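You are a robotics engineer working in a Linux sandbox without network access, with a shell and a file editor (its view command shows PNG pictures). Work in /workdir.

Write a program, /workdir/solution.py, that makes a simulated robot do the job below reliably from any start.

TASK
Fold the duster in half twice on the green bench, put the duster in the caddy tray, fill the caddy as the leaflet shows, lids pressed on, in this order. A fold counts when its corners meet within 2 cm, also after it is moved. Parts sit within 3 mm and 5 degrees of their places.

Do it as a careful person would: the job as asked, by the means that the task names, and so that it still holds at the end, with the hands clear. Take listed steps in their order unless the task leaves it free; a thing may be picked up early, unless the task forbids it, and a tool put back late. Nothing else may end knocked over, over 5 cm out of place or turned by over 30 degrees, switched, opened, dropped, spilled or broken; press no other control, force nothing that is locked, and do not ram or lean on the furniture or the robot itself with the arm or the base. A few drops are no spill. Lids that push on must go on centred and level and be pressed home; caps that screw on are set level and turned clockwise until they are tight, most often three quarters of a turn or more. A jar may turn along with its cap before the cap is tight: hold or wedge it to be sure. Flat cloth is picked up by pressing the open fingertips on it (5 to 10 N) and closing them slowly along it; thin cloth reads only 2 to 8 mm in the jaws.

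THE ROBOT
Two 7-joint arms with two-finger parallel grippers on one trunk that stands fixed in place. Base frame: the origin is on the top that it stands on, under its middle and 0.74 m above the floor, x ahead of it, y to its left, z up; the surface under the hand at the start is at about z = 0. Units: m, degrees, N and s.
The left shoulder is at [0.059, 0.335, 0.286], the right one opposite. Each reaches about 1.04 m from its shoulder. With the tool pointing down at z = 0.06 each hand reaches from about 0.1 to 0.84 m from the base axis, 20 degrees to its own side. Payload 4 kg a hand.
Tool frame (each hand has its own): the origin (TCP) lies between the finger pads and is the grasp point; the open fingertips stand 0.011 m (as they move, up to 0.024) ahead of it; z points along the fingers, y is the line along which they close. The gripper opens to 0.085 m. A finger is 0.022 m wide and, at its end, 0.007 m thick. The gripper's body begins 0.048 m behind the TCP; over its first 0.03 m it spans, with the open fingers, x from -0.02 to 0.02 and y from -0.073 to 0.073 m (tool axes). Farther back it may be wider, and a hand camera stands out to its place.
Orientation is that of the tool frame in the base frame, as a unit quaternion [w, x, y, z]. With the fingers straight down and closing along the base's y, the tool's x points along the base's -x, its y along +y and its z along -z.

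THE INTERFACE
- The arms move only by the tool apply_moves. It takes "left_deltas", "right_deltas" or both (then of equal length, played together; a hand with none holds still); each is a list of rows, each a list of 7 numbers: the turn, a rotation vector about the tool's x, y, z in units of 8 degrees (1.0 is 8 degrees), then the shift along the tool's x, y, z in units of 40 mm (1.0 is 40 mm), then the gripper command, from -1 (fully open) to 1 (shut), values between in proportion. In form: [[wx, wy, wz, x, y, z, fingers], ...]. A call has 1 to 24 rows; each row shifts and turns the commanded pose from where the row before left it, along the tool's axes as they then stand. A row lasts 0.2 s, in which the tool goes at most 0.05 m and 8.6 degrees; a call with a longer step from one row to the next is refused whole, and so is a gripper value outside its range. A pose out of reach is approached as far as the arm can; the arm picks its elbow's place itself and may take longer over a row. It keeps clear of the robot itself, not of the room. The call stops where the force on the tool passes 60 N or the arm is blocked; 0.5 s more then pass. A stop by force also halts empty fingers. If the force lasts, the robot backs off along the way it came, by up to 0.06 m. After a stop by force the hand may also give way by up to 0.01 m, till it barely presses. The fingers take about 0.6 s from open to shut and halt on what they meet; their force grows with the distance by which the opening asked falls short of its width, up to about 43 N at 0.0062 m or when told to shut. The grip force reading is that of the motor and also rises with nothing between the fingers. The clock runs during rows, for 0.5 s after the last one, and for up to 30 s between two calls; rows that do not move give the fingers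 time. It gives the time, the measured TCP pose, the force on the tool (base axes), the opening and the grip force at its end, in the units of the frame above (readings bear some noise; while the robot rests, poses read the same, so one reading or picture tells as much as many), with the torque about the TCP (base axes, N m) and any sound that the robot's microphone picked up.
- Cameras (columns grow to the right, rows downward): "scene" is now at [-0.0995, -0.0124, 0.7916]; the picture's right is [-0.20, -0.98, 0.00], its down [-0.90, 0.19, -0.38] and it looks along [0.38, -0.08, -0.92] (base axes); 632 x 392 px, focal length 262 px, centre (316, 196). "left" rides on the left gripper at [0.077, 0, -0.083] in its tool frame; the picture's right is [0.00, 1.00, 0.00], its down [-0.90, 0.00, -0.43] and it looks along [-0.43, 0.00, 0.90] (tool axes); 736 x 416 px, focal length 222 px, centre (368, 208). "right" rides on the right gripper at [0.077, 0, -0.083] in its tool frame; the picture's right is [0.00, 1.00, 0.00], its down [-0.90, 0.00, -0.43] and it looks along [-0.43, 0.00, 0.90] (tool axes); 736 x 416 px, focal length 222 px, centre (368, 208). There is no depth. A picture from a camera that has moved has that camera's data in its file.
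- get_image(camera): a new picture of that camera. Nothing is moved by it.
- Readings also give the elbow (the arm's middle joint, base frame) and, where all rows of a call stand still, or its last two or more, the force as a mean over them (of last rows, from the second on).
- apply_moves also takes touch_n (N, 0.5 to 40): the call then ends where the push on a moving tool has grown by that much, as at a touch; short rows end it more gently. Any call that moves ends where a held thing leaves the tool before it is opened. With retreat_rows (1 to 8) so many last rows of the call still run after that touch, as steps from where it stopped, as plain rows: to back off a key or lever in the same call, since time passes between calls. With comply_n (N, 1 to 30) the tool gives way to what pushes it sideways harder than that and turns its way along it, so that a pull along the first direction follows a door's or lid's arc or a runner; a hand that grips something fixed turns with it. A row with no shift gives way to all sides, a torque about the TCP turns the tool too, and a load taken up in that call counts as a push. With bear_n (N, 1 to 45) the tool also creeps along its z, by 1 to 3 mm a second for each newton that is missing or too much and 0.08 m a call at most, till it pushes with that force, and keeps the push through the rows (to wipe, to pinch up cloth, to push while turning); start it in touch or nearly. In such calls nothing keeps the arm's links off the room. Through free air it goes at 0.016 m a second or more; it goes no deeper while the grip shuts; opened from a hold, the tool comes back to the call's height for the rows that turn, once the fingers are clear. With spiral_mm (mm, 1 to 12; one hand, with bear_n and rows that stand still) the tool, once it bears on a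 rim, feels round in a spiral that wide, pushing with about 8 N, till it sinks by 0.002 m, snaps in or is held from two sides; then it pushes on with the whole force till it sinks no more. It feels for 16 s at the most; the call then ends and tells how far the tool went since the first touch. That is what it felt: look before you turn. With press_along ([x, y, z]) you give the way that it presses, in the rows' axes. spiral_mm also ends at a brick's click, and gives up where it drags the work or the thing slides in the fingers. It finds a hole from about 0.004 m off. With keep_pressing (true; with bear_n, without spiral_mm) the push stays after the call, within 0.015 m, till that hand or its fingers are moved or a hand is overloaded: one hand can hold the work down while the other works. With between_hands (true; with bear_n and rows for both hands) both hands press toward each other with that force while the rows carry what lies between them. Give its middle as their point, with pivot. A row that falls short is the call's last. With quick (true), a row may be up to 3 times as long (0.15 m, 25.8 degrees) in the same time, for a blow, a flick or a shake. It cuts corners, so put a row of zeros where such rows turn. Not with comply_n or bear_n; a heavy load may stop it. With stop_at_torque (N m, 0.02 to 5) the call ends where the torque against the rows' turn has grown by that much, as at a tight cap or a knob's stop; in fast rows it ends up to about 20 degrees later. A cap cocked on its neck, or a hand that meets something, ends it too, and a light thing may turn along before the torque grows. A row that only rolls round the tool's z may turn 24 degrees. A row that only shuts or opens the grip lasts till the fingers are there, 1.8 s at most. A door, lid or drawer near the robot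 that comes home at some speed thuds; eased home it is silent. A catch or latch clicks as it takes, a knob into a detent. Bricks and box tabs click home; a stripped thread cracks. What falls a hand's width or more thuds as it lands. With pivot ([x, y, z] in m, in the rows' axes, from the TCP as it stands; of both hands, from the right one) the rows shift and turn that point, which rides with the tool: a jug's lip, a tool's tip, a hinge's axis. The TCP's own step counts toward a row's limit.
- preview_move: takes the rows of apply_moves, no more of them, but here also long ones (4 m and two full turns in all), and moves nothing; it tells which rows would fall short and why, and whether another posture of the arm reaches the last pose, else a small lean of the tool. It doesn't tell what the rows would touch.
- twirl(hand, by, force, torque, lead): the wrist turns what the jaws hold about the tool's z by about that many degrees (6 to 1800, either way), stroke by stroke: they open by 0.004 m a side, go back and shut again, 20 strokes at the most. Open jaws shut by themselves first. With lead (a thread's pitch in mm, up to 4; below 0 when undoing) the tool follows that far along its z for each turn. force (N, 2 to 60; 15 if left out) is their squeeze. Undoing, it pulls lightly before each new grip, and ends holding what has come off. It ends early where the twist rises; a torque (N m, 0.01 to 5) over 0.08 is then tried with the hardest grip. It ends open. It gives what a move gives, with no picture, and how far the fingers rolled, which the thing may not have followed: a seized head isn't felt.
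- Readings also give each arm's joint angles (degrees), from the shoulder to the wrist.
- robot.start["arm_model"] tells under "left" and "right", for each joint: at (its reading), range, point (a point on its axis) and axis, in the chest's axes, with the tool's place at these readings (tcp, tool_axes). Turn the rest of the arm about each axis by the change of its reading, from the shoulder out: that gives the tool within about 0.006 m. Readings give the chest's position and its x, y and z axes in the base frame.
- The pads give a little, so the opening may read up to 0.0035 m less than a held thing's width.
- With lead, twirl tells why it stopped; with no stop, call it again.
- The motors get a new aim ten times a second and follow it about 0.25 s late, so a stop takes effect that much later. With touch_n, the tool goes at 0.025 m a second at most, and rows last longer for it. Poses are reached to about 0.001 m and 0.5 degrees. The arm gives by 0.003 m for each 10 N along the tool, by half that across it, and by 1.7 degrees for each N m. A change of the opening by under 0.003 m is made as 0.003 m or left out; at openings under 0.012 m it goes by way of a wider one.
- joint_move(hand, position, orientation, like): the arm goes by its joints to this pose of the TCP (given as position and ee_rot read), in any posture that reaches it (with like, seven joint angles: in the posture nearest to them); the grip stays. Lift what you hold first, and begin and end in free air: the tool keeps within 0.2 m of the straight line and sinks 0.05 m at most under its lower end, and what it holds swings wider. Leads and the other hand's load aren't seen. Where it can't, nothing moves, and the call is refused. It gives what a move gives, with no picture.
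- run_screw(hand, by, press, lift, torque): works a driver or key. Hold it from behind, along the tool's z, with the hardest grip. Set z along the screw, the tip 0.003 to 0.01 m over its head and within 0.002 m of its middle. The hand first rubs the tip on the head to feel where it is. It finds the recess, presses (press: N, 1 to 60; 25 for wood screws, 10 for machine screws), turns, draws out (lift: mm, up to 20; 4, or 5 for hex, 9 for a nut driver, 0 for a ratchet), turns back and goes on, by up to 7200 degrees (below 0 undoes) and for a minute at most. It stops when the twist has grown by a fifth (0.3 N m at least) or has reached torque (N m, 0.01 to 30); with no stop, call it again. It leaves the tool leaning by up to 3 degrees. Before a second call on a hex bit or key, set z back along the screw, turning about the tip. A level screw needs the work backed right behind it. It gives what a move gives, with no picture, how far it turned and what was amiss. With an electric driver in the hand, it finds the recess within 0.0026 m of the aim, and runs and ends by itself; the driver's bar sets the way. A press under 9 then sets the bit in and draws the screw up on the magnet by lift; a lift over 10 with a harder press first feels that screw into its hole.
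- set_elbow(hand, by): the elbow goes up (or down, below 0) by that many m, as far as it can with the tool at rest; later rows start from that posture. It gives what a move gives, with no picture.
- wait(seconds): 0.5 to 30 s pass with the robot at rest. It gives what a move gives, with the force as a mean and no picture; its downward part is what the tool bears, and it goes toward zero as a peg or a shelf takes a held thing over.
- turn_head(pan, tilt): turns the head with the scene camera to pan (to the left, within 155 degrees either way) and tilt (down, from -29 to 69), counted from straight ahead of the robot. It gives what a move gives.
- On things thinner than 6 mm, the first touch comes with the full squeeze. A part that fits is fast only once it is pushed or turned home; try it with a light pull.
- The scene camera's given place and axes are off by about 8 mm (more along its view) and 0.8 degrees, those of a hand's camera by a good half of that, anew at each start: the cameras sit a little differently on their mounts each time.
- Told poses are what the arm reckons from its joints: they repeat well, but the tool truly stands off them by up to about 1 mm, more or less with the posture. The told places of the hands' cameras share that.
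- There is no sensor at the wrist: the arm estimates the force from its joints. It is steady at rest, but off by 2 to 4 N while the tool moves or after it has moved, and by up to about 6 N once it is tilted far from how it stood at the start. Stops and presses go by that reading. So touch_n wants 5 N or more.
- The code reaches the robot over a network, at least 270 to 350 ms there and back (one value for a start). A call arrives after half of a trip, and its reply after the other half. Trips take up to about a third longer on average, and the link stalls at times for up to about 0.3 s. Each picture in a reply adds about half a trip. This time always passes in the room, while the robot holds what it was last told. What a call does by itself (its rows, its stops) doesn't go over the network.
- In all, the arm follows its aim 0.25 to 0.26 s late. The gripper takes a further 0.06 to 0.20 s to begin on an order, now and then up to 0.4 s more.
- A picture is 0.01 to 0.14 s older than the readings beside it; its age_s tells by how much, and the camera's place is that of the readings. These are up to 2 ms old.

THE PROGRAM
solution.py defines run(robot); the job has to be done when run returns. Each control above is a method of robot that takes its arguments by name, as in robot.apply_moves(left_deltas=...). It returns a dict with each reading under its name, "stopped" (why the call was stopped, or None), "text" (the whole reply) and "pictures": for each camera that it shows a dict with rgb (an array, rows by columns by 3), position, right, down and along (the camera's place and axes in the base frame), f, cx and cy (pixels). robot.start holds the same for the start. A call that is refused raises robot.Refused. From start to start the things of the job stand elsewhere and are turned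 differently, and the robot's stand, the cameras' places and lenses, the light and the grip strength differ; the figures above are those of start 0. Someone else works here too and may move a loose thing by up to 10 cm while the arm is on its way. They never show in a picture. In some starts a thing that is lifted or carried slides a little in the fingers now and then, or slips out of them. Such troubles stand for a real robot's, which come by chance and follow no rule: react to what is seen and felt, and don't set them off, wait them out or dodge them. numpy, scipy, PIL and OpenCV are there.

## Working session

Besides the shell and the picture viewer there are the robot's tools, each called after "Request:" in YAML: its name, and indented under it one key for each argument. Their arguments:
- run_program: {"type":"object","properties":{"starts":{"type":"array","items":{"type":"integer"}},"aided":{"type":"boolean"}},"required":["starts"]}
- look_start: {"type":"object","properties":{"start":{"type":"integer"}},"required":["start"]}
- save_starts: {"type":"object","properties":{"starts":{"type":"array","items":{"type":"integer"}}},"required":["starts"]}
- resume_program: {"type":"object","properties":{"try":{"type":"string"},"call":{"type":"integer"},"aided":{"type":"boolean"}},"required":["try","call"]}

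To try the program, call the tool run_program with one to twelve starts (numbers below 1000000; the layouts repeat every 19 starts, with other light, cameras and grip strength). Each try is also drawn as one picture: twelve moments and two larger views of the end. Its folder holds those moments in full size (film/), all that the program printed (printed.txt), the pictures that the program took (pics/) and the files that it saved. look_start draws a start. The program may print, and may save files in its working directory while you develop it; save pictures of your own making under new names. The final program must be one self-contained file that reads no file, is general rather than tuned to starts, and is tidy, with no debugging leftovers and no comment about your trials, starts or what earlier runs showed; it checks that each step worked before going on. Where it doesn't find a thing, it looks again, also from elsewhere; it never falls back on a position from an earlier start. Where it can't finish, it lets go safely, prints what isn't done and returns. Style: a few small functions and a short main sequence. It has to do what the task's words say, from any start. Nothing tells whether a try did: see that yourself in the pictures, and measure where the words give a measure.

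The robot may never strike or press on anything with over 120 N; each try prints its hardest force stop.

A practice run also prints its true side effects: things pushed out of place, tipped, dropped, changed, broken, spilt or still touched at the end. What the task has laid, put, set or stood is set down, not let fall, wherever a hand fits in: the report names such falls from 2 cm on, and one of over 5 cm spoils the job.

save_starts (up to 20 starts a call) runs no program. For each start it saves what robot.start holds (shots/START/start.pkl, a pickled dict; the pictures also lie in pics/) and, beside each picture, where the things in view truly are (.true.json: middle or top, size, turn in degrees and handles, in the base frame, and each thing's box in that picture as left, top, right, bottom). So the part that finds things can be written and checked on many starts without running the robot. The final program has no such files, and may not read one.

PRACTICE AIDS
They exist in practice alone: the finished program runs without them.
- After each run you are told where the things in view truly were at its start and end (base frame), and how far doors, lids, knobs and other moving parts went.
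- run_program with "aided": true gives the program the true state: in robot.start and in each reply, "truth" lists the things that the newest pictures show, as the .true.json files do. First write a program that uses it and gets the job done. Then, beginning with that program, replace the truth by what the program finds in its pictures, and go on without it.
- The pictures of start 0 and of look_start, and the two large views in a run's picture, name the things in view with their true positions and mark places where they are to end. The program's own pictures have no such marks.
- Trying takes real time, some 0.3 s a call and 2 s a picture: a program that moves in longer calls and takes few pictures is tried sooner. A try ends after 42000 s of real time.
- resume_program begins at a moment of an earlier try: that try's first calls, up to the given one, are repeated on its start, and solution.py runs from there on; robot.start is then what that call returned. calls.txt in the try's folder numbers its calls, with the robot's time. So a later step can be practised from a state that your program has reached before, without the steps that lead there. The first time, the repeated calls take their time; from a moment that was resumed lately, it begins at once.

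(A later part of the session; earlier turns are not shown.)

View /workdir/runs/131_start552/film.png

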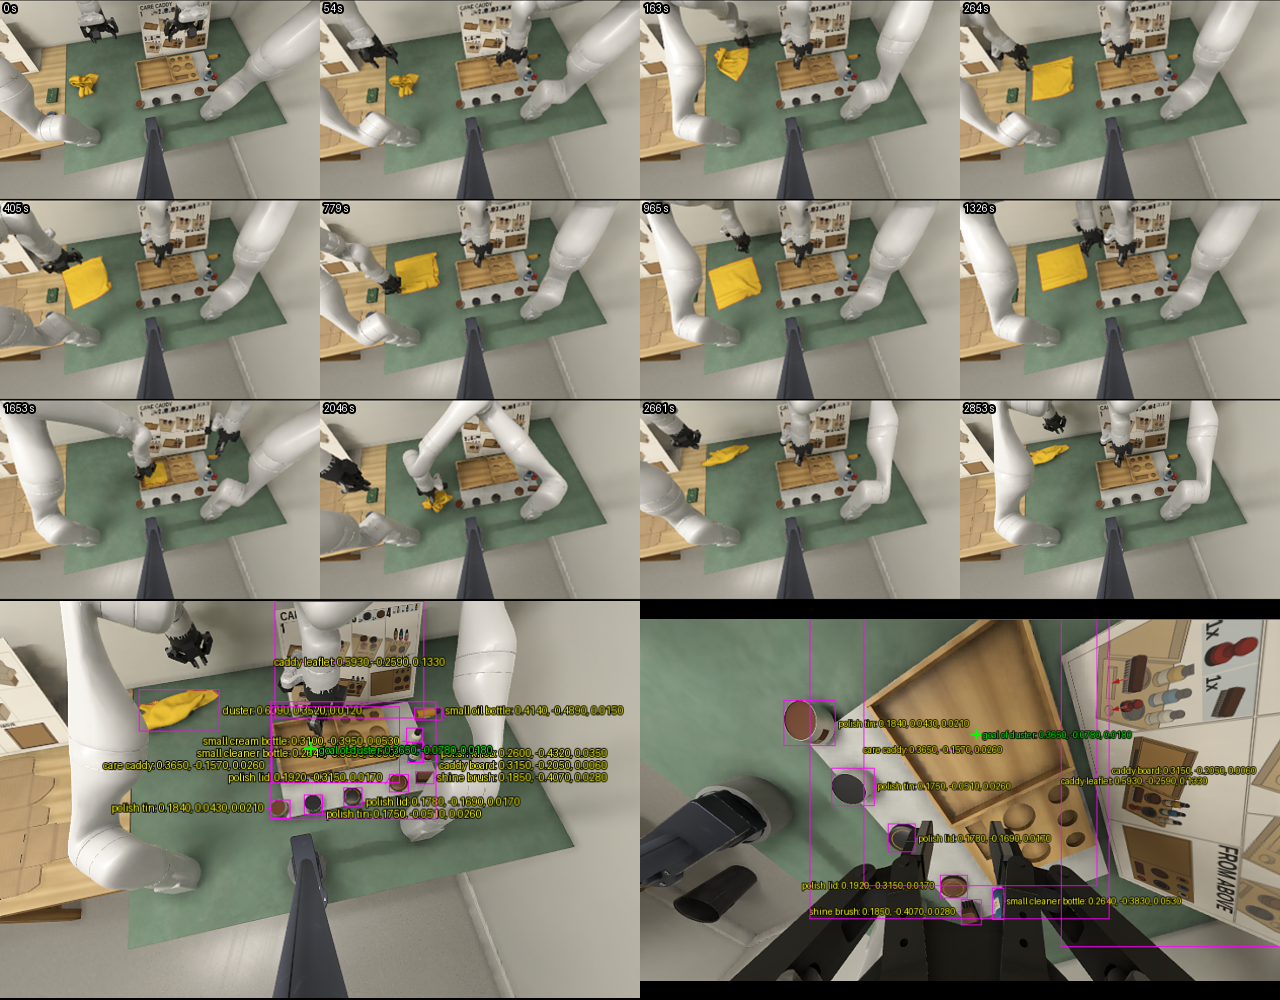

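```bash
cd /workdir && grep -nE "Part\(|^TRAY|seat" solution.py | head -20; ls runs/131_start558; grep -nE "0\.06[0-9]|goal" dev/off.py dev/gaps.py 2>/dev/null | head -8
```

```text
418:        """Run rows, and make sure that nothing cut them short but a touch or a seat that they felt for."""
872:    def seated(self, caddy, leeway=1.0):
880:    return Part(colour + " tin", Shape(Solid(profile)), colour, pose((0.003, y, 0.018)), [(0.021, 0.05, ALL_ROUND), (0.007, 0.05, ALL_ROUND)])
885:    return Part(colour + " lid", Shape(Solid(profile)), colour, pose((0.003, y, 0.037)),
892:    return Part(name + " bottle", Shape(Solid(profile)), colour, pose((0.070, y, 0.018)),
904:            Part("brush", Shape(Solid(brush, core=(34.2, 8.5))), "brown", pose((-0.066, -0.078, 0.018), turn(Z, 90)),
906:            Part("knob", Shape(Solid(knob)), "red", pose((-0.066, -0.152, 0.018)),
919:        if part.height < 0.03 and part.seated(rig.room.caddy):
995:        taken = [(other.middle(other.frame), 0.006 if quality > 0.35 and other.seated(rig.room.caddy) else 0.027)
1192:        if part.frame is not None and not part.seated(rig.room.caddy) and (rest := settled(rig, part, part.frame)) is not None:
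1295:    elif proud < 0.004 and part.seated(rig.room.caddy, 1.35):
1316:            elif not part.seated(rig.room.caddy):
1604:TRAY = np.array([0, 0.079, 0.018])    # the middle of the tray's floor on the caddy
calls.txt
film
film.png
pics
printed.txt
solution.py
```

View /workdir/v/last.png

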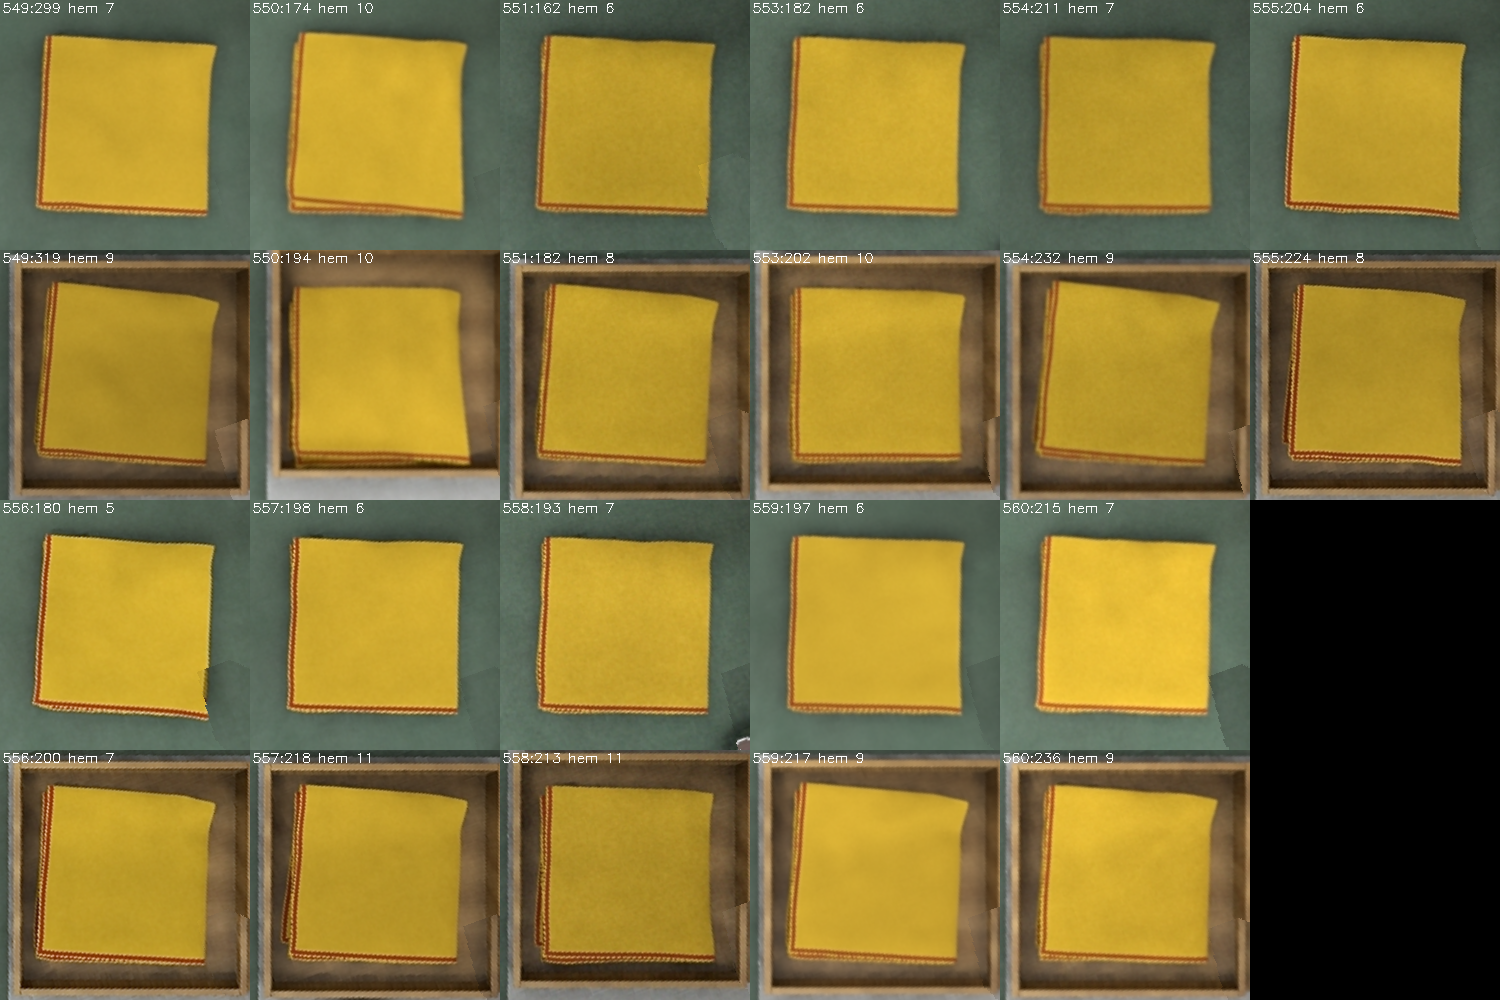

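View /workdir/runs/131_start558/film.png

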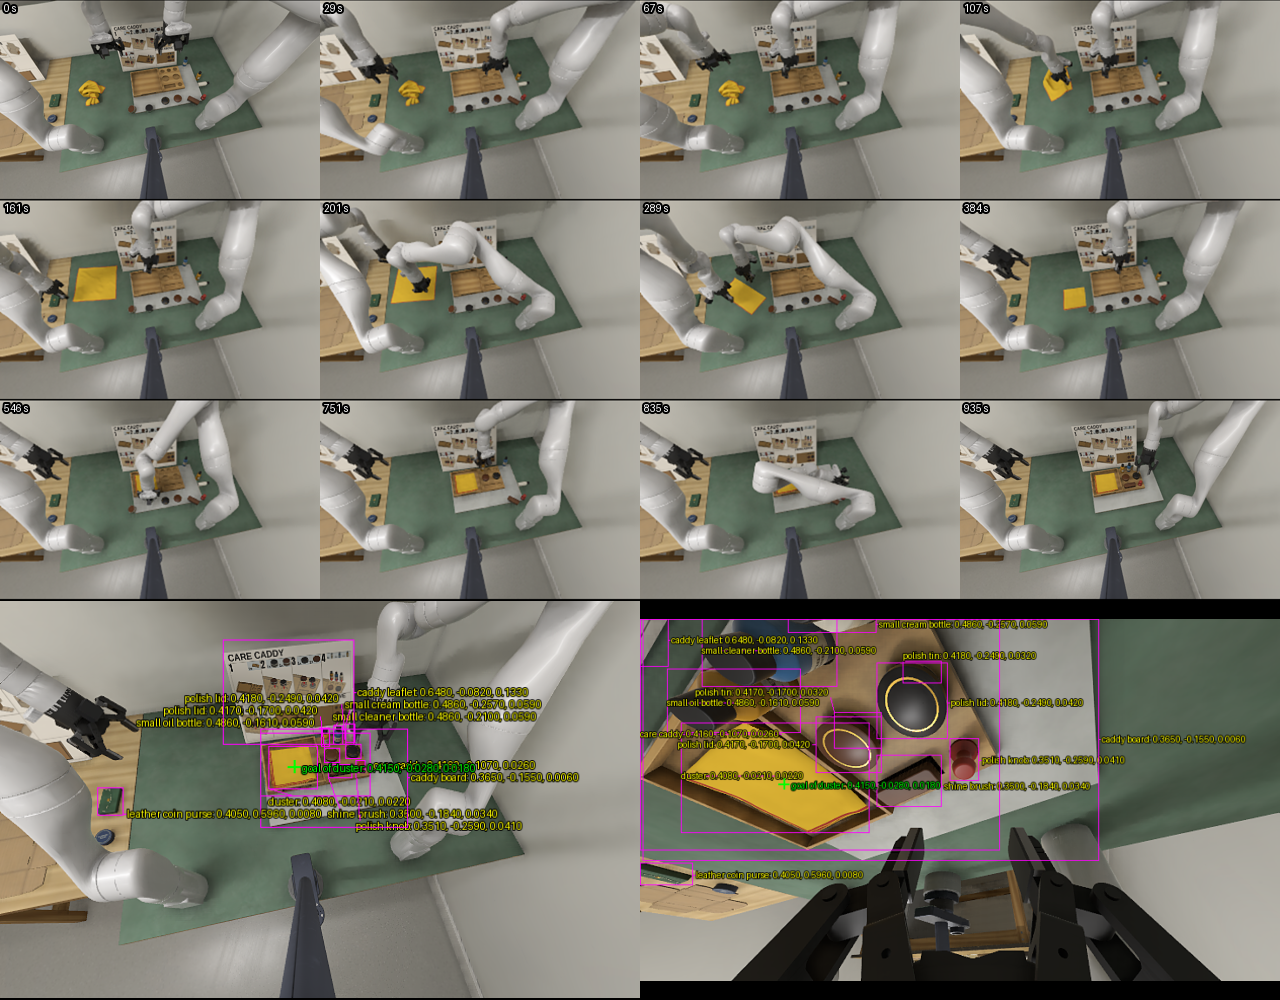

